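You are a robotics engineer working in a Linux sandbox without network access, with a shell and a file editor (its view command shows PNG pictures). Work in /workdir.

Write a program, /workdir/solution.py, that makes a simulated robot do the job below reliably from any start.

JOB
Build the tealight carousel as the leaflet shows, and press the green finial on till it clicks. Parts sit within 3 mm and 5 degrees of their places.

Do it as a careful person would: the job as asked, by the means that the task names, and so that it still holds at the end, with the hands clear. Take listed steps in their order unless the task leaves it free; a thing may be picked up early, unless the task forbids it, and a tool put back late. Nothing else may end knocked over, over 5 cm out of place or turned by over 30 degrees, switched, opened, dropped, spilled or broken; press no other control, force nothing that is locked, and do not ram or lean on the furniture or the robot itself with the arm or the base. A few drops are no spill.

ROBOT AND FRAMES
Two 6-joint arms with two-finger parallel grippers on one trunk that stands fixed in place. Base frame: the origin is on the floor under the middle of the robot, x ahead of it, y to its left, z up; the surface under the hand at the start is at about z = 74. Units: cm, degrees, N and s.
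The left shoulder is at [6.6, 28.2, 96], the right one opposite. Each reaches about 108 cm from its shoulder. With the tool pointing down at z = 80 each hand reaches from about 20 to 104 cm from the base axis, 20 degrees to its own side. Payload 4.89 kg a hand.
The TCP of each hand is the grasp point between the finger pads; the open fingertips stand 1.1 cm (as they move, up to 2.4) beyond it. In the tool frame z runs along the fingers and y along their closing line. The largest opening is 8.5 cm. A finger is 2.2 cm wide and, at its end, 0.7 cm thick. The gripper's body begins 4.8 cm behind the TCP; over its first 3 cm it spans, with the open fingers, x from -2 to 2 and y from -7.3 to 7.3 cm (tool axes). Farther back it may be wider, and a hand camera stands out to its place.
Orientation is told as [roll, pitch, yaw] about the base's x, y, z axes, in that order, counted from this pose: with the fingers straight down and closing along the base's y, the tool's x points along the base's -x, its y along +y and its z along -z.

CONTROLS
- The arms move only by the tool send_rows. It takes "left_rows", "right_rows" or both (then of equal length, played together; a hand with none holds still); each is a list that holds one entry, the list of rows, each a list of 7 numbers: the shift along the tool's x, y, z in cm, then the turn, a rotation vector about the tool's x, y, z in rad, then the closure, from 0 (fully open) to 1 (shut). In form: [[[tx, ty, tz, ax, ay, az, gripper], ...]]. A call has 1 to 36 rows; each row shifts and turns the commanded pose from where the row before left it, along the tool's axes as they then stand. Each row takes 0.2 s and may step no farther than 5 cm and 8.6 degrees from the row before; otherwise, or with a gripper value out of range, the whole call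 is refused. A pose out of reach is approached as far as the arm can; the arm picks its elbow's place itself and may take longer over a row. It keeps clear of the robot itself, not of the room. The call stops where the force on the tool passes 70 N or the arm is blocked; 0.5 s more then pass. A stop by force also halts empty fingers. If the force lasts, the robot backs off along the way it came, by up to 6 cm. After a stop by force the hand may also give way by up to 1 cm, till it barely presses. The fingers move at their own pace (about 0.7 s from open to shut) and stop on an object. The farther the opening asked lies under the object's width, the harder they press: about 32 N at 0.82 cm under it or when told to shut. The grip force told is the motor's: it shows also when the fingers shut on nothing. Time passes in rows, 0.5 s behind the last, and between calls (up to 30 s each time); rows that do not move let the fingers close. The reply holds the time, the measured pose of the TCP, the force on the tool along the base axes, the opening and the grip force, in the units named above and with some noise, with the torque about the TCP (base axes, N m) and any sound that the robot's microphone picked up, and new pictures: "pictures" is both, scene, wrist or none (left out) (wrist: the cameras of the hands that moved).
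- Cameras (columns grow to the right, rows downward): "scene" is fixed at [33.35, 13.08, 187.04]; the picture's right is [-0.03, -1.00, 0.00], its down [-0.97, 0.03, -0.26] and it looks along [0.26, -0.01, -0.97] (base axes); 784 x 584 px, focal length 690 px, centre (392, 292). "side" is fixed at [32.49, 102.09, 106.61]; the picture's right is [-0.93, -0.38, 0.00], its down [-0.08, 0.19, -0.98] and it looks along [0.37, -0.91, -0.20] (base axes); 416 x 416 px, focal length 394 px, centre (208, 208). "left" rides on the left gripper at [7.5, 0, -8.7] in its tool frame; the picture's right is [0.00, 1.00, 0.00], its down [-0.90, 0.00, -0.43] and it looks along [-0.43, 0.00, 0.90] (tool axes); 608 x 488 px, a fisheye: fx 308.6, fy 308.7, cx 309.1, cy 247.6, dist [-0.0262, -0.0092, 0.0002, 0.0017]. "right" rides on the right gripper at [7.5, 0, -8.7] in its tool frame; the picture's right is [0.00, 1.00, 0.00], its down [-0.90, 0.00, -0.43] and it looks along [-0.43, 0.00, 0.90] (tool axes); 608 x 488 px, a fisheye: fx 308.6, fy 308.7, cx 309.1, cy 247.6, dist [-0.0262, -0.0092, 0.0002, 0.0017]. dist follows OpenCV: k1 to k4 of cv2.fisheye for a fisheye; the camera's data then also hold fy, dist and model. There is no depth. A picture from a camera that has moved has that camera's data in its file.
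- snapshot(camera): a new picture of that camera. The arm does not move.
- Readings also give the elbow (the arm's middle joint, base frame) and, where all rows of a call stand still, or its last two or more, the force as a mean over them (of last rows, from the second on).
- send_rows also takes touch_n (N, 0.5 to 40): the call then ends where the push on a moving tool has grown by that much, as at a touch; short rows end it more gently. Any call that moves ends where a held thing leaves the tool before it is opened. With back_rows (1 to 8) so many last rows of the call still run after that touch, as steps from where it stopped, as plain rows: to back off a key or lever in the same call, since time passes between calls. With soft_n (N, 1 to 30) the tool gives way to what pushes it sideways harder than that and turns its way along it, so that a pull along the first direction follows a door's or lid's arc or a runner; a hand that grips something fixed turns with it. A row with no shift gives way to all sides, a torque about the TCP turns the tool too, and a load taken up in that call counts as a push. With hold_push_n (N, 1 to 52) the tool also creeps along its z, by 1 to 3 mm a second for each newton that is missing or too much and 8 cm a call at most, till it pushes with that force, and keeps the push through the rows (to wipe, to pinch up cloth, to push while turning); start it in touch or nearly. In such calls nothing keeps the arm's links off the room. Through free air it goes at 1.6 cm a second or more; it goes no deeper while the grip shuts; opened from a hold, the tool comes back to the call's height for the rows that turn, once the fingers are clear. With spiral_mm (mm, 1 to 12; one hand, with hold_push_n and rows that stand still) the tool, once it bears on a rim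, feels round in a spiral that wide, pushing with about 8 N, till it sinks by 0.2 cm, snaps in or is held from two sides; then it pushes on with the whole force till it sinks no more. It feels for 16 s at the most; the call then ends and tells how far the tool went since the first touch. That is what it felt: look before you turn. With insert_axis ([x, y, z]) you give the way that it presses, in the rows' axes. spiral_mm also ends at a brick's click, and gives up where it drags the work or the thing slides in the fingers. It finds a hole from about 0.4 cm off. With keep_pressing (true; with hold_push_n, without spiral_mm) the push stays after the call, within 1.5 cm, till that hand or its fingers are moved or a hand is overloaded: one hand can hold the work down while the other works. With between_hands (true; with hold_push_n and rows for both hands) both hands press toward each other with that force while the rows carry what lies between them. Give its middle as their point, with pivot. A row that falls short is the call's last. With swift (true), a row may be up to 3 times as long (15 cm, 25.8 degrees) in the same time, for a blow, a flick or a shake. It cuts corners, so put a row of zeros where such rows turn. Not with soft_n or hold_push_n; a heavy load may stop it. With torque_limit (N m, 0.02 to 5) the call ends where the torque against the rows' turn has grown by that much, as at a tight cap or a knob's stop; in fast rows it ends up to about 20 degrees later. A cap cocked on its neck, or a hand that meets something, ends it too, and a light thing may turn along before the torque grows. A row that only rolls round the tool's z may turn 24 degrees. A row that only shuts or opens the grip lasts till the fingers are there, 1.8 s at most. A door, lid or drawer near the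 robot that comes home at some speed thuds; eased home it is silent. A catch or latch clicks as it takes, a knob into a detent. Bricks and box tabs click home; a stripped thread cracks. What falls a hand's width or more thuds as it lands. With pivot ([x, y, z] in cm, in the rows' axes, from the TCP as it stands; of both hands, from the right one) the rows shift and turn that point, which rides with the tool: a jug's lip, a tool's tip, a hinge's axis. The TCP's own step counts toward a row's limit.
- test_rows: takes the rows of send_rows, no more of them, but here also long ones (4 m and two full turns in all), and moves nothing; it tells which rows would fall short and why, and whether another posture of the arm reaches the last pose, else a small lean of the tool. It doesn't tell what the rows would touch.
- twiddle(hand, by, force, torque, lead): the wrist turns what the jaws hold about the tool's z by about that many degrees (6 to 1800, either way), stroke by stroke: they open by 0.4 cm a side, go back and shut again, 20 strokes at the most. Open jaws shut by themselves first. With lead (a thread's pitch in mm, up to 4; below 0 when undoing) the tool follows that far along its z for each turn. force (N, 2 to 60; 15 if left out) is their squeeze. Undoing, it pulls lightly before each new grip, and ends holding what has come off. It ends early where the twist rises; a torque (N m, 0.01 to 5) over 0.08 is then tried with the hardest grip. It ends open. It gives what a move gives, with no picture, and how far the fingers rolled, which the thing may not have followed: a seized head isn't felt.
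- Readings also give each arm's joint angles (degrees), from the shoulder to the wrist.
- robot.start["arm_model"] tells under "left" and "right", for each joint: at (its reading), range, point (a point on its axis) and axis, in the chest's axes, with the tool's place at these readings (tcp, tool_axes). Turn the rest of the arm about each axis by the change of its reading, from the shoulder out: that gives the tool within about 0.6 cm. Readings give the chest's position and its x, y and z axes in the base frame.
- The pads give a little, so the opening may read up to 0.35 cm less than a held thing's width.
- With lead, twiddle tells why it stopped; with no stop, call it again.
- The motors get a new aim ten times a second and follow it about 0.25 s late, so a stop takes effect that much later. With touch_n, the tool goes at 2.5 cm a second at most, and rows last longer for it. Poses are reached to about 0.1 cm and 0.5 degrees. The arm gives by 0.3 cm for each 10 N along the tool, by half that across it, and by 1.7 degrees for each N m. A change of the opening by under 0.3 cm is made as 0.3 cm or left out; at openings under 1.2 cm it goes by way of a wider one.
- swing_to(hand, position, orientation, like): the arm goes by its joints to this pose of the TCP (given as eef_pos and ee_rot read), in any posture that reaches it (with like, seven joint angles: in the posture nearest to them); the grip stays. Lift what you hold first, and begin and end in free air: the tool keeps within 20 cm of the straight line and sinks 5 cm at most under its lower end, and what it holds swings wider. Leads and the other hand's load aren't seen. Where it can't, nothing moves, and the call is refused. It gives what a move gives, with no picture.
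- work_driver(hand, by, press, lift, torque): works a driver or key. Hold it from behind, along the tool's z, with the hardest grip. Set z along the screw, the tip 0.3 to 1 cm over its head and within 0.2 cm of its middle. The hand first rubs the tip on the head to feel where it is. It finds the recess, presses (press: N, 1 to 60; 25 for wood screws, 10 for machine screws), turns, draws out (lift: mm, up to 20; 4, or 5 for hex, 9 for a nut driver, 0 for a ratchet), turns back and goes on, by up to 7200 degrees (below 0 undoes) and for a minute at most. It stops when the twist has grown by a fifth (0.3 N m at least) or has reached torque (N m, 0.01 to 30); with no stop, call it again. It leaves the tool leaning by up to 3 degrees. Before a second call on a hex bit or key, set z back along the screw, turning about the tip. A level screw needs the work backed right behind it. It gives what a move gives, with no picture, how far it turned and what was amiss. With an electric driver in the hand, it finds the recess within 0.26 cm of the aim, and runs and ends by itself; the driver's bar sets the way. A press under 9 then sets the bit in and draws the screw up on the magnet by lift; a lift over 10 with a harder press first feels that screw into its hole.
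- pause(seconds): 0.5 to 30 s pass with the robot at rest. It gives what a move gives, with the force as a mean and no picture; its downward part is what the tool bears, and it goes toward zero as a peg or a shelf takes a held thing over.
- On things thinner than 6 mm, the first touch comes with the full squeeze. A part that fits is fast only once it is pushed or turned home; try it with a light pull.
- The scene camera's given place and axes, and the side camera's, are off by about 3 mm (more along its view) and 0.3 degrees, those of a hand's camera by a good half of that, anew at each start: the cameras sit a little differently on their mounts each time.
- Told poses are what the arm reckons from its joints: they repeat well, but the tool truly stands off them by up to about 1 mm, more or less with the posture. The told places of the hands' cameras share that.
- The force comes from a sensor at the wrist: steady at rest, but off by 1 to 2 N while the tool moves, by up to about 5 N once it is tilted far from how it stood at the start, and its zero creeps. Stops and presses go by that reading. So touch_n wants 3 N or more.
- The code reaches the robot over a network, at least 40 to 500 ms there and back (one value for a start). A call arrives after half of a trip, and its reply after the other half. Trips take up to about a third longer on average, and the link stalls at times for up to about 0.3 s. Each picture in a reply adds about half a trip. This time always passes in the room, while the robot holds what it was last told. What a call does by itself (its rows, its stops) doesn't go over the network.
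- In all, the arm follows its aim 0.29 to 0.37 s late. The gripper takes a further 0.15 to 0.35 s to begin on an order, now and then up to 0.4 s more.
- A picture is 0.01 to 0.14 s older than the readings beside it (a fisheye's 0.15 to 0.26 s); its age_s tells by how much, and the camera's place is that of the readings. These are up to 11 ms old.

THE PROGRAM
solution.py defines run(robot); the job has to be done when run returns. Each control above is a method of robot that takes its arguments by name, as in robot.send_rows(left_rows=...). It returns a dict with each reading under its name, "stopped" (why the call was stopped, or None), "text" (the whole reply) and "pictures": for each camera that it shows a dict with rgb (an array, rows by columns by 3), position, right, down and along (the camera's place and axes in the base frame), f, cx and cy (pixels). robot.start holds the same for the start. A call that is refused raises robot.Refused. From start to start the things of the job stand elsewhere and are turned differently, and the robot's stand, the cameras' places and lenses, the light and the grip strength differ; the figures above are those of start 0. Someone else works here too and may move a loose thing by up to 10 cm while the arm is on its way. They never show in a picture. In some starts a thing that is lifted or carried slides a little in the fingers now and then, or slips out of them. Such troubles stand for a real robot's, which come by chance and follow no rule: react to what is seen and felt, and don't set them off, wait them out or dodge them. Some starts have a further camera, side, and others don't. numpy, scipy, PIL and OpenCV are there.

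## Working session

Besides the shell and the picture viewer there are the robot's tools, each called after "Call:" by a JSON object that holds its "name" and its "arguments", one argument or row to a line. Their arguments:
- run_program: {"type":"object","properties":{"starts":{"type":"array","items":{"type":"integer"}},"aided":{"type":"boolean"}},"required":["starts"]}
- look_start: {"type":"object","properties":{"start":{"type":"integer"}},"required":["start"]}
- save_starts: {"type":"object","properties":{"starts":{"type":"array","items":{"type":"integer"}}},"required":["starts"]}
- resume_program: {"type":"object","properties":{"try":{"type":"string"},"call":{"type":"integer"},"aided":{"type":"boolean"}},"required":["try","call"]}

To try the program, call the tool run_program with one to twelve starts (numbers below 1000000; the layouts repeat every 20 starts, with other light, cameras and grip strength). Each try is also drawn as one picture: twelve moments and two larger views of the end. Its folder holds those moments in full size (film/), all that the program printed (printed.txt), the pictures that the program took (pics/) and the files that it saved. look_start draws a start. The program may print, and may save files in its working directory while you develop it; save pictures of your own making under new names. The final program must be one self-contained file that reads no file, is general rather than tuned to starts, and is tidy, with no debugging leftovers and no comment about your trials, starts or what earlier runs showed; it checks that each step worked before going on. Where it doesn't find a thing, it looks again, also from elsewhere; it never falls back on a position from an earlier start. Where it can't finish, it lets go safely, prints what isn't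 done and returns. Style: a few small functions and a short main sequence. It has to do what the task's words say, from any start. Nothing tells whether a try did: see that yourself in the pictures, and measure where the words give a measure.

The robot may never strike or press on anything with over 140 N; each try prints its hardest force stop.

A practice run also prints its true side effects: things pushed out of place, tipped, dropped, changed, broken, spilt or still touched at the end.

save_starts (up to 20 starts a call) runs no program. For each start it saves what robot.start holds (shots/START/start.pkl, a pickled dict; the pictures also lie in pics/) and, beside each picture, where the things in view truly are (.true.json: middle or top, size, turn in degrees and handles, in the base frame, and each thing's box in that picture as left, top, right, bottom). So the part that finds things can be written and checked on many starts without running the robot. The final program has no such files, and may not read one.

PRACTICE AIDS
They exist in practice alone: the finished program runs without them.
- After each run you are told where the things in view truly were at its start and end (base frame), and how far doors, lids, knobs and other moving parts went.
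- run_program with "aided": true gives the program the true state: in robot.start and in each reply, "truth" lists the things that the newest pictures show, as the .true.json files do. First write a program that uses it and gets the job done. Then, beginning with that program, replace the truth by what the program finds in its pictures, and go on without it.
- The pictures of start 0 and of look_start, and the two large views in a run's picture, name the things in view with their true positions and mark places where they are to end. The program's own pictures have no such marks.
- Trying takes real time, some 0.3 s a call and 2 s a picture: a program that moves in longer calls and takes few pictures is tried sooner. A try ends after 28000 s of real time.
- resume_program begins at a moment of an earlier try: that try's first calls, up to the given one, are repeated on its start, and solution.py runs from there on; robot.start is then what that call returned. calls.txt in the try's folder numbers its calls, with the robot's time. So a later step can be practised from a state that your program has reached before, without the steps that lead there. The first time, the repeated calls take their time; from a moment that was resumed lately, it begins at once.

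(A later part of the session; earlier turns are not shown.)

Call:
{"name": "run_program", "arguments": {
  "starts": [124,125,126,127,128,129,130,131,132,133,134,135],
  "aided": false
}}

```text
start 124: the program ran to its end; ended at 1203 s after 532 calls; force stops 0; side effects: none; picture: runs/048_start124/film.png
truly, at the start (base frame, cm): carousel base middle [66.1, 15.7, 76.0], turned -77.0 degrees; tealight middle [80.6, 33.1, 75.1], turned -101.0 degrees; tealight middle [62.1, 38.6, 75.1], turned -15.0 degrees; tealight middle [48.1, 36.5, 75.1], turned 26.0 degrees; tealight middle [74.3, 44.7, 75.1], turned -170.0 degrees; green mast middle [74.0, 38.2, 80.3], turned 91.0 degrees; brass spindle middle [63.9, 32.8, 77.5], turned -45.0 degrees; red hub middle [41.0, 4.0, 75.3], turned -88.0 degrees; wooden vane middle [51.4, 6.4, 75.1], turned -100.0 degrees; wooden vane middle [55.0, -20.7, 75.1], turned -93.0 degrees; wooden vane middle [73.0, -12.2, 76.5], turned 0.0 degrees; wooden vane middle [91.3, 12.7, 75.1], turned 39.0 degrees; wooden vane middle [76.5, -37.4, 75.1], turned -48.0 degrees; wooden vane middle [61.0, -36.6, 75.1], turned -107.0 degrees; green finial middle [74.7, -22.7, 74.9], turned -103.0 degrees; vane holder middle [67.2, -14.5, 75.4], turned -90.0 degrees
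truly, at the end (base frame, cm): carousel base middle [66.1, 15.7, 76.0], turned -77.0 degrees; tealight middle [69.7, 21.3, 76.9], turned -117.0 degrees; tealight middle [60.5, 19.3, 76.9], turned -30.0 degrees; tealight middle [62.5, 10.1, 76.9], turned -3.0 degrees; tealight middle [71.7, 12.3, 76.9], turned 157.0 degrees; green mast middle [66.1, 15.7, 81.5], turned 75.0 degrees; brass spindle middle [66.1, 15.7, 89.0], turned -56.0 degrees; red hub middle [66.1, 15.7, 90.0], turned -76.0 degrees; wooden vane middle [67.6, 9.5, 91.0], turned -76.0 degrees; wooden vane middle [61.5, 11.3, 91.0], turned -136.0 degrees; wooden vane middle [72.3, 13.9, 91.0], turned -17.0 degrees; wooden vane middle [59.9, 17.5, 91.0], turned 163.0 degrees; wooden vane middle [64.6, 22.0, 91.0], turned 104.0 degrees; wooden vane middle [70.8, 20.2, 91.0], turned 44.0 degrees; green finial middle [66.1, 15.7, 93.1], turned -78.0 degrees; pink tablet middle [36.9, -52.0, 79.0], turned -90.0 degrees
The carousel is built, and the finial has clicked on.

start 125: the program ran to its end; ended at 1109 s after 548 calls; force stops 0; side effects: none; picture: runs/048_start125/film.png
truly, at the start (base frame, cm): carousel base middle [66.3, 2.5, 76.0], turned -93.0 degrees; tealight middle [55.8, 25.6, 75.1], turned -104.0 degrees; tealight middle [73.0, 27.3, 75.1], turned 41.0 degrees; tealight middle [49.4, 20.1, 75.1], turned 69.0 degrees; tealight middle [42.1, 33.2, 75.1], turned -153.0 degrees; green mast middle [65.8, 29.2, 80.3], turned 92.0 degrees; brass spindle middle [88.0, 5.8, 77.5], turned -123.0 degrees; red hub middle [88.8, -0.7, 75.3], turned -164.0 degrees; wooden vane middle [46.8, 11.0, 75.1], turned 137.0 degrees; wooden vane middle [47.6, 0.0, 75.1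], turned 141.0 degrees; wooden vane middle [82.6, -43.0, 75.1], turned -17.0 degrees; wooden vane middle [40.6, -11.5, 75.1], turned -142.0 degrees; wooden vane middle [55.8, -19.6, 75.1], turned 55.0 degrees; wooden vane middle [87.8, -19.3, 75.1], turned 58.0 degrees; green finial middle [76.1, -11.9, 74.9], turned 157.0 degrees; mast holder middle [65.9, 26.4, 75.3], turned -88.0 degrees
truly, at the end (base frame, cm): carousel base middle [66.3, 2.5, 76.0], turned -93.0 degrees; tealight middle [71.1, 7.0, 76.9], turned -123.0 degrees; tealight middle [61.5, -2.0, 76.9], turned 9.0 degrees; tealight middle [61.8, 7.4, 76.9], turned 53.0 degrees; tealight middle [70.8, -2.3, 76.9], turned 175.0 degrees; green mast middle [66.3, 2.5, 81.5], turned 62.0 degrees; brass spindle middle [66.3, 2.5, 89.0], turned -132.0 degrees; red hub middle [66.3, 2.5, 90.0], turned -152.0 degrees; wooden vane middle [71.8, -0.9, 91.0], turned -32.0 degrees; wooden vane middle [66.1, -3.9, 91.0], turned -92.0 degrees; wooden vane middle [60.9, 6.0, 91.0], turned 148.0 degrees; wooden vane middle [66.6, 9.0, 91.0], turned 87.0 degrees; wooden vane middle [72.0, 5.5, 91.0], turned 28.0 degrees; wooden vane middle [60.6, -0.5, 91.0], turned -152.0 degrees; green finial middle [66.3, 2.5, 93.1], turned 121.0 degrees; pink tablet middle [36.9, -62.0, 79.0], turned -90.0 degrees
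The carousel is built, and the finial has clicked on.

start 126: the program ran to its end; ended at 1185 s after 574 calls; force stops 0; side effects: none; picture: runs/048_start126/film.png
truly, at the start (base frame, cm): carousel base middle [69.1, 15.9, 76.0], turned -93.0 degrees; tealight middle [54.4, 11.7, 75.1], turned -178.0 degrees; tealight middle [43.3, 12.0, 75.1], turned -81.0 degrees; tealight middle [60.2, 34.2, 75.1], turned 119.0 degrees; tealight middle [49.7, 35.5, 75.1], turned 75.0 degrees; green mast middle [69.0, 37.1, 80.3], turned 91.0 degrees; brass spindle middle [83.9, 8.2, 77.5], turned -72.0 degrees; red hub middle [46.9, 2.1, 75.3], turned 71.0 degrees; wooden vane middle [47.7, -9.3, 75.1], turned 11.0 degrees; wooden vane middle [84.1, -9.5, 75.1], turned -91.0 degrees; wooden vane middle [58.6, -9.7, 75.1], turned 124.0 degrees; wooden vane middle [61.0, -24.1, 75.2], turned -75.0 degrees; wooden vane middle [63.9, -37.2, 75.1], turned -154.0 degrees; wooden vane middle [73.0, -26.0, 76.5], turned 0.0 degrees; green finial middle [52.9, -20.6, 74.9], turned 130.0 degrees; vane holder middle [67.2, -14.5, 75.4], turned -90.0 degrees
truly, at the end (base frame, cm): carousel base middle [69.1, 15.9, 76.0], turned -93.0 degrees; tealight middle [64.3, 11.5, 76.9], turned 178.0 degrees; tealight middle [73.5, 11.0, 76.9], turned -92.0 degrees; tealight middle [64.7, 20.7, 76.9], turned 99.0 degrees; tealight middle [74.0, 20.4, 76.9], turned 26.0 degrees; green mast middle [69.1, 15.9, 81.5], turned 77.0 degrees; brass spindle middle [69.1, 15.9, 89.0], turned -70.0 degrees; red hub middle [69.1, 15.9, 90.0], turned 88.0 degrees; wooden vane middle [68.9, 9.4, 91.0], turned -92.0 degrees; wooden vane middle [74.6, 12.4, 91.0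], turned -32.0 degrees; wooden vane middle [69.4, 22.3, 91.0], turned 88.0 degrees; wooden vane middle [63.7, 19.3, 91.0], turned 148.0 degrees; wooden vane middle [63.4, 12.9, 91.0], turned -152.0 degrees; wooden vane middle [74.8, 18.9, 91.0], turned 28.0 degrees; green finial middle [69.1, 15.9, 93.1], turned -62.0 degrees; pink tablet middle [36.9, -52.0, 79.0], turned -90.0 degrees
Trouble: the tealight slipped out of the left hand.
Trouble: the left hand did not get hold of the tealight.
Trouble: the vane slipped out of the right hand.
The carousel is built, and the finial has clicked on.

start 127: the program ran to its end; ended at 1089 s after 529 calls; force stops 0; side effects: none; picture: runs/048_start127/film.png
truly, at the start (base frame, cm): carousel base middle [60.0, 10.6, 76.0], turned -81.0 degrees; tealight middle [75.9, 3.0, 75.1], turned 93.0 degrees; tealight middle [80.3, 39.8, 75.1], turned -99.0 degrees; tealight middle [65.4, 37.1, 75.1], turned -30.0 degrees; tealight middle [39.3, 28.7, 75.1], turned -9.0 degrees; green mast middle [76.4, 27.8, 80.3], turned 82.0 degrees; brass spindle middle [66.4, 30.5, 77.5], turned -164.0 degrees; red hub middle [57.3, -7.2, 75.3], turned -177.0 degrees; wooden vane middle [62.1, -19.2, 75.1], turned -121.0 degrees; wooden vane middle [61.0, -33.9, 75.1], turned -119.0 degrees; wooden vane middle [86.1, -15.7, 75.1], turned 11.0 degrees; wooden vane middle [43.4, -15.2, 75.1], turned 156.0 degrees; wooden vane middle [74.5, -25.1, 76.5], turned 2.0 degrees; wooden vane middle [71.3, -37.1, 75.1], turned 173.0 degrees; green finial middle [77.2, -9.4, 74.9], turned 23.0 degrees; vane holder middle [68.5, -18.4, 75.4], turned -88.0 degrees
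truly, at the end (base frame, cm): carousel base middle [60.0, 10.6, 76.0], turned -81.0 degrees; tealight middle [65.3, 6.7, 76.9], turned 88.0 degrees; tealight middle [56.2, 5.2, 76.9], turned -136.0 degrees; tealight middle [63.9, 15.9, 76.9], turned -51.0 degrees; tealight middle [54.7, 14.4, 76.9], turned -29.0 degrees; green mast middle [60.0, 10.6, 81.5], turned 59.0 degrees; brass spindle middle [60.1, 10.6, 89.0], turned 178.0 degrees; red hub middle [60.1, 10.6, 90.0], turned -171.0 degrees; wooden vane middle [66.4, 11.6, 91.0], turned 9.0 degrees; wooden vane middle [56.0, 15.6, 91.0], turned 129.0 degrees; wooden vane middle [62.4, 16.6, 91.0], turned 69.0 degrees; wooden vane middle [57.7, 4.6, 91.0], turned -111.0 degrees; wooden vane middle [64.1, 5.6, 91.0], turned -51.0 degrees; wooden vane middle [53.7, 9.6, 91.0], turned -171.0 degrees; green finial middle [60.1, 10.6, 93.1], turned -66.0 degrees; pink tablet middle [36.9, -57.0, 79.0], turned -90.0 degrees
The carousel is built, and the finial has clicked on.

start 128: the program ran to its end; ended at 1141 s after 537 calls; force stops 0; side effects: none; picture: runs/048_start128/film.png
truly, at the start (base frame, cm): carousel base middle [67.5, 15.6, 76.0], turned -93.0 degrees; tealight middle [62.4, 52.8, 75.1], turned -159.0 degrees; tealight middle [47.0, 30.4, 75.1], turned -72.0 degrees; tealight middle [56.3, 42.1, 75.1], turned -103.0 degrees; tealight middle [54.4, 33.5, 75.1], turned -13.0 degrees; green mast middle [74.2, 41.3, 80.3], turned 60.0 degrees; brass spindle middle [48.3, 18.6, 77.5], turned 11.0 degrees; red hub middle [88.8, -13.3, 75.3], turned -19.0 degrees; wooden vane middle [70.1, -2.7, 75.1], turned 106.0 degrees; wooden vane middle [86.4, 6.9, 75.1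], turned 41.0 degrees; wooden vane middle [71.2, -12.2, 76.5], turned 0.0 degrees; wooden vane middle [74.0, -27.0, 75.1], turned -81.0 degrees; wooden vane middle [48.7, -4.2, 75.1], turned 79.0 degrees; wooden vane middle [51.7, -16.2, 75.1], turned 137.0 degrees; green finial middle [49.0, 11.7, 74.9], turned -117.0 degrees; mast holder middle [72.8, 38.9, 75.3], turned -120.0 degrees
truly, at the end (base frame, cm): carousel base middle [67.5, 15.6, 76.0], turned -93.0 degrees; tealight middle [71.9, 10.8, 76.9], turned 168.0 degrees; tealight middle [72.4, 20.0, 76.9], turned -88.0 degrees; tealight middle [62.7, 11.2, 76.9], turned -139.0 degrees; tealight middle [63.1, 20.5, 76.9], turned -33.0 degrees; green mast middle [67.5, 15.6, 81.5], turned 45.0 degrees; brass spindle middle [67.5, 15.6, 89.0], turned 8.0 degrees; red hub middle [67.5, 15.6, 90.0], turned 27.0 degrees; wooden vane middle [67.9, 22.0, 91.0], turned 87.0 degrees; wooden vane middle [73.3, 18.5, 91.0], turned 27.0 degrees; wooden vane middle [67.2, 9.1, 91.0], turned -93.0 degrees; wooden vane middle [62.1, 19.1, 91.0], turned 147.0 degrees; wooden vane middle [72.9, 12.0, 91.0], turned -33.0 degrees; wooden vane middle [61.8, 12.6, 91.0], turned -153.0 degrees; green finial middle [67.5, 15.6, 93.1], turned 130.0 degrees; pink tablet middle [36.9, -52.0, 79.0], turned -90.0 degrees
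The carousel is built, and the finial has clicked on.

start 129: the program ran to its end; ended at 1278 s after 625 calls; force stops 0; side effects: none; picture: runs/048_start129/film.png
truly, at the start (base frame, cm): carousel base middle [76.5, 8.4, 76.0], turned -82.0 degrees; tealight middle [70.1, 47.1, 75.1], turned -111.0 degrees; tealight middle [62.3, 30.6, 75.1], turned -128.0 degrees; tealight middle [61.2, 12.1, 75.1], turned -133.0 degrees; tealight middle [56.1, 19.2, 75.1], turned -27.0 degrees; green mast middle [74.6, 35.5, 80.3], turned 79.0 degrees; brass spindle middle [74.4, 24.1, 77.5], turned 63.0 degrees; red hub middle [54.8, -5.0, 75.3], turned 133.0 degrees; wooden vane middle [46.1, 13.3, 75.1], turned 155.0 degrees; wooden vane middle [85.7, -16.8, 75.1], turned -153.0 degrees; wooden vane middle [57.5, -37.7, 75.1], turned -20.0 degrees; wooden vane middle [58.1, -20.4, 75.1], turned -48.0 degrees; wooden vane middle [60.7, -31.7, 75.1], turned 143.0 degrees; wooden vane middle [86.0, -30.8, 75.1], turned -120.0 degrees; green finial middle [91.5, -6.6, 74.9], turned -86.0 degrees; mast holder middle [74.0, 32.7, 75.3], turned -101.0 degrees
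truly, at the end (base frame, cm): carousel base middle [76.5, 8.4, 76.0], turned -82.0 degrees; tealight middle [72.5, 3.1, 76.9], turned -146.0 degrees; tealight middle [81.8, 4.5, 76.9], turned -145.0 degrees; tealight middle [71.2, 12.4, 76.9], turned -124.0 degrees; tealight middle [80.5, 13.8, 76.9], turned -33.0 degrees; green mast middle [76.5, 8.4, 81.5], turned 52.0 degrees; brass spindle middle [76.5, 8.4, 89.0], turned 49.0 degrees; red hub middle [76.6, 8.4, 90.0], turned 158.0 degrees; wooden vane middle [75.7, 14.8, 91.0], turned 98.0 degrees; wooden vane middle [77.4, 2.0, 91.0], turned -82.0 degrees; wooden vane middle [81.7, 12.3, 91.0], turned 38.0 degrees; wooden vane middle [82.5, 5.9, 91.0], turned -22.0 degrees; wooden vane middle [70.6, 10.8, 91.0], turned 158.0 degrees; wooden vane middle [71.4, 4.4, 91.0], turned -142.0 degrees; green finial middle [76.5, 8.4, 93.1], turned 146.0 degrees; pink tablet middle [41.9, -57.0, 79.0], turned -90.0 degrees
Trouble: the vane slipped out of the right hand.
Trouble: the vane slipped out of the right hand.
Trouble: the vane slipped out of the right hand.
Trouble: the vane slipped out of the right hand.
The carousel is built, and the finial has clicked on.

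start 130: the program ran to its end; ended at 1156 s after 559 calls; force stops 0; side effects: none; picture: runs/048_start130/film.png
truly, at the start (base frame, cm): carousel base middle [65.2, 8.8, 76.0], turned 7.0 degrees; tealight middle [82.3, -0.5, 75.1], turned 65.0 degrees; tealight middle [49.6, 10.9, 75.1], turned -145.0 degrees; tealight middle [80.4, 7.2, 75.1], turned 0.0 degrees; tealight middle [58.5, 42.3, 75.1], turned -112.0 degrees; green mast middle [67.9, 36.8, 80.3], turned 83.0 degrees; brass spindle middle [73.5, 25.3, 77.5], turned -165.0 degrees; red hub middle [40.2, -12.2, 75.3], turned 124.0 degrees; wooden vane middle [59.9, -25.7, 75.1], turned -24.0 degrees; wooden vane middle [42.6, -0.2, 75.1], turned -136.0 degrees; wooden vane middle [57.3, -36.6, 75.1], turned 81.0 degrees; wooden vane middle [80.4, -26.7, 75.1], turned 150.0 degrees; wooden vane middle [74.0, -40.8, 75.1], turned 79.0 degrees; wooden vane middle [93.8, -2.2, 75.1], turned -32.0 degrees; green finial middle [55.7, -8.9, 74.9], turned -82.0 degrees; mast holder middle [67.6, 34.0, 75.3], turned -97.0 degrees
truly, at the end (base frame, cm): carousel base middle [65.2, 8.8, 76.0], turned 7.0 degrees; tealight middle [61.1, 3.6, 76.9], turned 54.0 degrees; tealight middle [60.1, 12.8, 76.9], turned -140.0 degrees; tealight middle [70.4, 4.8, 76.9], turned -7.0 degrees; tealight middle [69.4, 14.0, 76.9], turned -136.0 degrees; green mast middle [65.2, 8.8, 81.5], turned 65.0 degrees; brass spindle middle [65.2, 8.8, 89.0], turned 176.0 degrees; red hub middle [65.3, 8.8, 90.0], turned 157.0 degrees; wooden vane middle [70.4, 12.7, 91.0], turned 37.0 degrees; wooden vane middle [66.0, 2.4, 91.0], turned -83.0 degrees; wooden vane middle [60.1, 4.9, 91.0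], turned -143.0 degrees; wooden vane middle [64.5, 15.2, 91.0], turned 97.0 degrees; wooden vane middle [59.3, 11.3, 91.0], turned 157.0 degrees; wooden vane middle [71.2, 6.2, 91.0], turned -23.0 degrees; green finial middle [65.2, 8.8, 93.1], turned -82.0 degrees; pink tablet middle [36.9, -57.0, 79.0], turned -90.0 degrees
The carousel is built, and the finial has clicked on.

start 131: the program ran to its end; ended at 1338 s after 579 calls; force stops 0; side effects: none; picture: runs/048_start131/film.png
truly, at the start (base frame, cm): carousel base middle [66.3, 18.7, 76.0], turned -87.0 degrees; tealight middle [64.6, 51.8, 75.1], turned -115.0 degrees; tealight middle [40.8, 18.3, 75.1], turned -157.0 degrees; tealight middle [53.5, 3.8, 75.1], turned 126.0 degrees; tealight middle [37.6, 38.1, 75.1], turned 167.0 degrees; green mast middle [67.9, 40.7, 80.3], turned 81.0 degrees; brass spindle middle [58.4, 34.7, 77.5], turned -171.0 degrees; red hub middle [47.1, 31.1, 75.3], turned -89.0 degrees; wooden vane middle [39.9, 1.0, 75.1], turned 14.0 degrees; wooden vane middle [69.0, -0.7, 76.5], turned 6.0 degrees; wooden vane middle [51.0, -21.4, 75.1], turned -106.0 degrees; wooden vane middle [84.9, -17.0, 75.1], turned -9.0 degrees; wooden vane middle [64.7, -33.7, 75.1], turned 164.0 degrees; wooden vane middle [56.5, -27.3, 75.1], turned -102.0 degrees; green finial middle [88.6, 14.9, 74.9], turned -51.0 degrees; mast holder middle [67.5, 37.9, 75.3], turned -99.0 degrees
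truly, at the end (base frame, cm): carousel base middle [66.3, 18.7, 76.0], turned -87.0 degrees; tealight middle [70.7, 23.7, 76.9], turned -143.0 degrees; tealight middle [71.2, 14.3, 76.9], turned -151.0 degrees; tealight middle [61.9, 13.8, 76.9], turned 133.0 degrees; tealight middle [61.3, 23.1, 76.9], turned 153.0 degrees; green mast middle [66.3, 18.7, 81.5], turned 59.0 degrees; brass spindle middle [66.3, 18.7, 89.0], turned 172.0 degrees; red hub middle [66.3, 18.7, 90.0], turned -86.0 degrees; wooden vane middle [60.5, 21.6, 91.0], turned 154.0 degrees; wooden vane middle [71.7, 22.3, 91.0], turned 34.0 degrees; wooden vane middle [72.1, 15.8, 91.0], turned -26.0 degrees; wooden vane middle [66.7, 12.3, 91.0], turned -86.0 degrees; wooden vane middle [65.9, 25.1, 91.0], turned 94.0 degrees; wooden vane middle [60.9, 15.1, 91.0], turned -146.0 degrees; green finial middle [66.3, 18.7, 93.1], turned -162.0 degrees; pink tablet middle [31.9, -47.0, 79.0], turned -90.0 degrees
Trouble: the vane slipped out of the right hand.
Trouble: the vane slipped out of the right hand.
The carousel is built, and the finial has clicked on.

start 132: the program ran to its end; ended at 1072 s after 535 calls; force stops 0; side effects: none; picture: runs/048_start132/film.png
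truly, at the start (base frame, cm): carousel base middle [61.7, 8.5, 76.0], turned -165.0 degrees; tealight middle [38.8, 37.3, 75.1], turned 110.0 degrees; tealight middle [58.7, 26.1, 75.1], turned 170.0 degrees; tealight middle [41.1, 24.8, 75.1], turned -15.0 degrees; tealight middle [55.8, 44.4, 75.1], turned -109.0 degrees; green mast middle [69.7, 32.3, 80.3], turned 91.0 degrees; brass spindle middle [80.5, 2.0, 77.5], turned -157.0 degrees; red hub middle [39.5, 8.2, 75.3], turned -160.0 degrees; wooden vane middle [67.5, -12.5, 75.1], turned -98.0 degrees; wooden vane middle [87.9, -9.2, 75.1], turned -45.0 degrees; wooden vane middle [42.2, -28.6, 75.1], turned -137.0 degrees; wooden vane middle [35.3, -4.9, 75.1], turned -110.0 degrees; wooden vane middle [84.7, -21.2, 75.1], turned -79.0 degrees; wooden vane middle [73.4, -29.2, 75.1], turned 4.0 degrees; green finial middle [52.5, -22.5, 74.9], turned 148.0 degrees; vane holder middle [62.2, -19.5, 75.4], turned -90.0 degrees
truly, at the end (base frame, cm): carousel base middle [61.7, 8.5, 76.0], turned -165.0 degrees; tealight middle [58.4, 2.7, 76.9], turned 78.0 degrees; tealight middle [65.1, 14.2, 76.9], turned 155.0 degrees; tealight middle [56.0, 11.8, 76.9], turned -31.0 degrees; tealight middle [67.5, 5.1, 76.9], turned -154.0 degrees; green mast middle [61.7, 8.5, 81.5], turned 65.0 degrees; brass spindle middle [61.7, 8.5, 89.0], turned -154.0 degrees; red hub middle [61.7, 8.5, 90.0], turned -166.0 degrees; wooden vane middle [59.9, 2.3, 91.0], turned -107.0 degrees; wooden vane middle [68.0, 10.0, 91.0], turned 14.0 degrees; wooden vane middle [55.5, 7.0, 91.0], turned -166.0 degrees; wooden vane middle [66.2, 3.8, 91.0], turned -46.0 degrees; wooden vane middle [63.6, 14.7, 91.0], turned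 73.0 degrees; wooden vane middle [57.3, 13.1, 91.0], turned 134.0 degrees; green finial middle [61.7, 8.5, 93.1], turned -75.0 degrees; pink tablet middle [31.9, -57.0, 79.0], turned -90.0 degrees
The carousel is built, and the finial has clicked on.

start 133: the program ran to its end; ended at 1326 s after 567 calls; force stops 0; side effects: none; picture: runs/048_start133/film.png
truly, at the start (base frame, cm): carousel base middle [65.0, 11.2, 76.0], turned -91.0 degrees; tealight middle [64.3, 48.6, 75.1], turned -71.0 degrees; tealight middle [56.1, 35.5, 75.1], turned -155.0 degrees; tealight middle [80.3, -1.9, 75.1], turned -123.0 degrees; tealight middle [36.6, 25.0, 75.1], turned -7.0 degrees; green mast middle [71.7, 31.8, 80.3], turned 93.0 degrees; brass spindle middle [62.3, 28.3, 77.5], turned 64.0 degrees; red hub middle [42.9, 17.3, 75.3], turned -21.0 degrees; wooden vane middle [53.7, -14.8, 75.1], turned -123.0 degrees; wooden vane middle [50.1, 1.1, 75.1], turned 77.0 degrees; wooden vane middle [74.3, -14.1, 75.1], turned 82.0 degrees; wooden vane middle [43.1, -25.4, 75.1], turned -139.0 degrees; wooden vane middle [70.5, -34.2, 75.1], turned -114.0 degrees; wooden vane middle [40.0, -7.0, 75.1], turned 157.0 degrees; green finial middle [69.5, -10.0, 74.9], turned 149.0 degrees; mast holder middle [71.8, 29.0, 75.3], turned -87.0 degrees
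truly, at the end (base frame, cm): carousel base middle [65.0, 11.2, 76.0], turned -91.0 degrees; tealight middle [69.6, 6.5, 76.9], turned -107.0 degrees; tealight middle [60.3, 16.0, 76.9], turned 178.0 degrees; tealight middle [60.3, 6.6, 76.9], turned -121.0 degrees; tealight middle [69.7, 15.8, 76.9], turned -12.0 degrees; green mast middle [65.0, 11.2, 81.5], turned 79.0 degrees; brass spindle middle [65.0, 11.2, 89.0], turned 55.0 degrees; red hub middle [65.0, 11.2, 90.0], turned -31.0 degrees; wooden vane middle [70.6, 14.4, 91.0], turned 29.0 degrees; wooden vane middle [64.9, 4.8, 91.0], turned -91.0 degrees; wooden vane middle [70.5, 7.9, 91.0], turned -31.0 degrees; wooden vane middle [59.5, 14.6, 91.0], turned 149.0 degrees; wooden vane middle [65.1, 17.7, 91.0], turned 89.0 degrees; wooden vane middle [59.4, 8.1, 91.0], turned -151.0 degrees; green finial middle [65.0, 11.2, 93.1], turned -90.0 degrees; pink tablet middle [31.9, -57.0, 79.0], turned -90.0 degrees
Trouble: the vane slipped out of the left hand.
The carousel is built, and the finial has clicked on.

start 134: the program ran to its end; ended at 1185 s after 572 calls; force stops 0; side effects: none; picture: runs/048_start134/film.png
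truly, at the start (base frame, cm): carousel base middle [67.9, 13.5, 76.0], turned -90.0 degrees; tealight middle [63.5, 39.8, 75.1], turned -70.0 degrees; tealight middle [67.0, 32.0, 75.1], turned -156.0 degrees; tealight middle [50.5, 16.7, 75.1], turned -20.0 degrees; tealight middle [60.6, 48.0, 75.1], turned 57.0 degrees; green mast middle [74.1, 37.7, 80.3], turned 88.0 degrees; brass spindle middle [62.0, 26.3, 77.5], turned -149.0 degrees; red hub middle [59.1, -7.1, 75.3], turned -70.0 degrees; wooden vane middle [88.3, 5.3, 75.1], turned -135.0 degrees; wooden vane middle [50.1, 7.6, 75.1], turned -179.0 degrees; wooden vane middle [81.9, -5.4, 75.1], turned -57.0 degrees; wooden vane middle [44.0, -9.4, 75.1], turned -120.0 degrees; wooden vane middle [49.6, -5.3, 75.1], turned 87.0 degrees; wooden vane middle [84.5, -28.9, 75.1], turned -133.0 degrees; green finial middle [55.6, -34.6, 74.9], turned 49.0 degrees; vane holder middle [67.2, -14.5, 75.4], turned -90.0 degrees
truly, at the end (base frame, cm): carousel base middle [67.9, 13.5, 76.0], turned -90.0 degrees; tealight middle [63.2, 8.8, 76.9], turned -98.0 degrees; tealight middle [72.5, 18.2, 76.9], turned -169.0 degrees; tealight middle [63.2, 18.2, 76.9], turned -24.0 degrees; tealight middle [72.6, 8.8, 76.9], turned 12.0 degrees; green mast middle [67.9, 13.5, 81.5], turned 74.0 degrees; brass spindle middle [67.9, 13.5, 89.0], turned -154.0 degrees; red hub middle [67.9, 13.5, 90.0], turned -60.0 degrees; wooden vane middle [74.4, 13.5, 91.0], turned 0.0 degrees; wooden vane middle [71.1, 7.9, 91.0], turned -60.0 degrees; wooden vane middle [64.7, 7.9, 91.0], turned -120.0 degrees; wooden vane middle [61.5, 13.5, 91.0], turned 180.0 degrees; wooden vane middle [71.2, 19.1, 91.0], turned 60.0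 degrees; wooden vane middle [64.7, 19.1, 91.0], turned 120.0 degrees; green finial middle [67.9, 13.5, 93.1], turned -75.0 degrees; pink tablet middle [36.9, -52.0, 79.0], turned -90.0 degrees
Trouble: the vane slipped out of the right hand.
The carousel is built, and the finial has clicked on.

start 135: the program ran to its end; ended at 1039 s after 528 calls; force stops 0; side effects: none; picture: runs/048_start135/film.png
truly, at the start (base frame, cm): carousel base middle [65.9, 15.3, 76.0], turned 15.0 degrees; tealight middle [42.0, 24.7, 75.1], turned 57.0 degrees; tealight middle [61.0, 41.2, 75.1], turned -98.0 degrees; tealight middle [46.9, 16.5, 75.1], turned 176.0 degrees; tealight middle [50.5, 50.5, 75.1], turned -95.0 degrees; green mast middle [69.4, 40.2, 80.3], turned 75.0 degrees; brass spindle middle [61.0, 35.5, 77.5], turned -173.0 degrees; red hub middle [47.4, -6.9, 75.3], turned 171.0 degrees; wooden vane middle [68.0, -3.0, 76.5], turned 0.0 degrees; wooden vane middle [44.6, -29.6, 75.1], turned -168.0 degrees; wooden vane middle [85.8, -8.1, 75.1], turned 143.0 degrees; wooden vane middle [33.8, 8.0, 75.1], turned 141.0 degrees; wooden vane middle [35.1, -3.0, 75.1], turned 149.0 degrees; wooden vane middle [74.0, -27.7, 75.1], turned 118.0 degrees; green finial middle [48.2, -15.1, 74.9], turned 41.0 degrees; vane holder middle [62.2, -14.5, 75.4], turned -90.0 degrees
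truly, at the end (base frame, cm): carousel base middle [65.9, 15.3, 76.0], turned 15.0 degrees; tealight middle [69.2, 21.1, 76.9], turned 57.0 degrees; tealight middle [60.2, 18.7, 76.9], turned -116.0 degrees; tealight middle [62.6, 9.7, 76.9], turned 173.0 degrees; tealight middle [71.6, 11.9, 76.9], turned -139.0 degrees; green mast middle [65.9, 15.3, 81.5], turned 60.0 degrees; brass spindle middle [65.9, 15.3, 89.0], turned 167.0 degrees; red hub middle [65.9, 15.4, 90.0], turned -166.0 degrees; wooden vane middle [72.2, 16.9, 91.0], turned 14.0 degrees; wooden vane middle [61.4, 20.0, 91.0], turned 134.0 degrees; wooden vane middle [70.4, 10.7, 91.0], turned -46.0 degrees; wooden vane middle [64.1, 9.2, 91.0], turned -106.0 degrees; wooden vane middle [59.7, 13.8, 91.0], turned -166.0 degrees; wooden vane middle [67.7, 21.6, 91.0], turned 74.0 degrees; green finial middle [65.9, 15.4, 93.1], turned -91.0 degrees; pink tablet middle [31.9, -52.0, 79.0], turned -90.0 degrees
The carousel is built, and the finial has clicked on.
```

View /workdir/runs/048_start129/film.png

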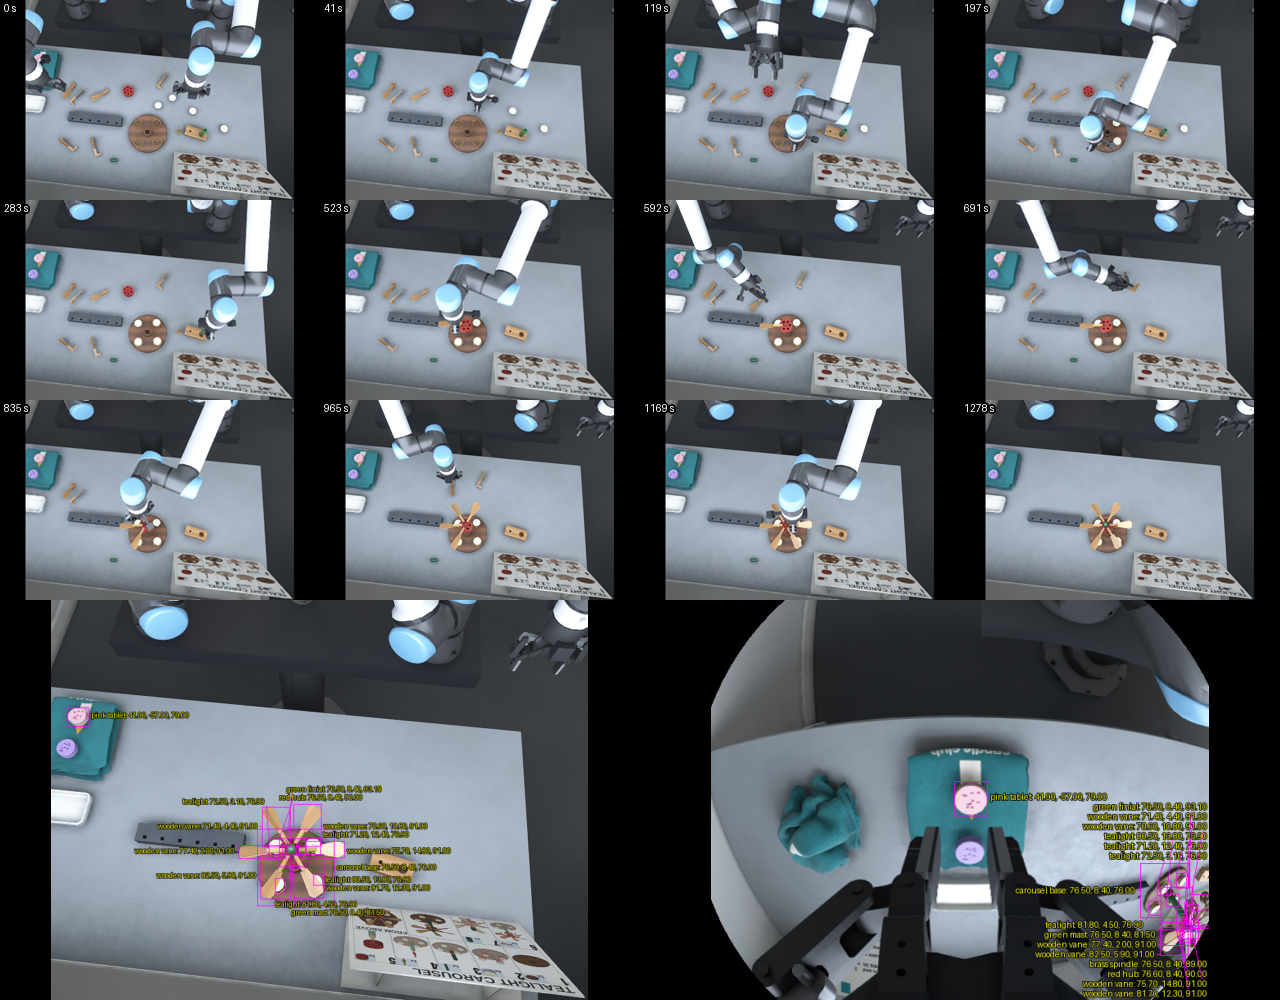

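```bash
cd /workdir/dev; cat t53.out; cp ../solution.py good_048.py; cat res.py | head -40; ls ../runs/048_start129
```

```text
('mast', 'base', 0) n 12 grip 3 push 9 none []
('mast', 'block', 0) n 6 grip 2 push 4 none []
('mast', 'holder', 0) n 6 grip 3 push 3 none []
('mast', 'leaflet', 0) n 6 grip 6 push 0 none []
('spindle', 'base', 0) n 12 grip 8 push 4 none []
('spindle', 'block', 0) n 6 grip 6 push 0 none []
('spindle', 'holder', 0) n 6 grip 2 push 3 none [17]
('spindle', 'leaflet', 0) n 6 grip 5 push 1 none []
"""resumes with the knowledge saved at an install step"""
from p8_job import *
import p8_job as J, pickle
def restore(robot,file):
    d=pickle.load(open(file,'rb')); K={k.name:k for k in STOCK}
    cell=Cell.__new__(Cell); cell.robot=robot; cell.scene_error,cell.wall,cell.cloth=d['err'],d['wall'],d['cloth']
    cell.things=[Thing(K[k],T) for k,T,_ in d['things']]
    for t,(_,_,h) in zip(cell.things,d['things']): t.host=None if h is None else cell.things[h]
    cell.hands=[]
    for name,(cam,cal,opening,grip,width,held) in zip(SIDES,d['hands']):
        h=Hand.__new__(Hand); h.robot,h.name,h.side=robot,name,SIDES[name]
        h.held=None if held is None else cell.things[held]; h.grip,h.width,h.opening=grip,width,opening
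        h.camera,h.calibrations,h.whim,h.sounds,h.glare=cam,cal,0.,'',0.; h.trail=np.array([home(h.side)]*2); h.read(robot.start); cell.hands.append(h)
    return cell
def resume(file):
    J.Cell=lambda robot: restore(robot,file)
    return J.run
calls.txt
film
film.png
pics
printed.txt
solution.py
```

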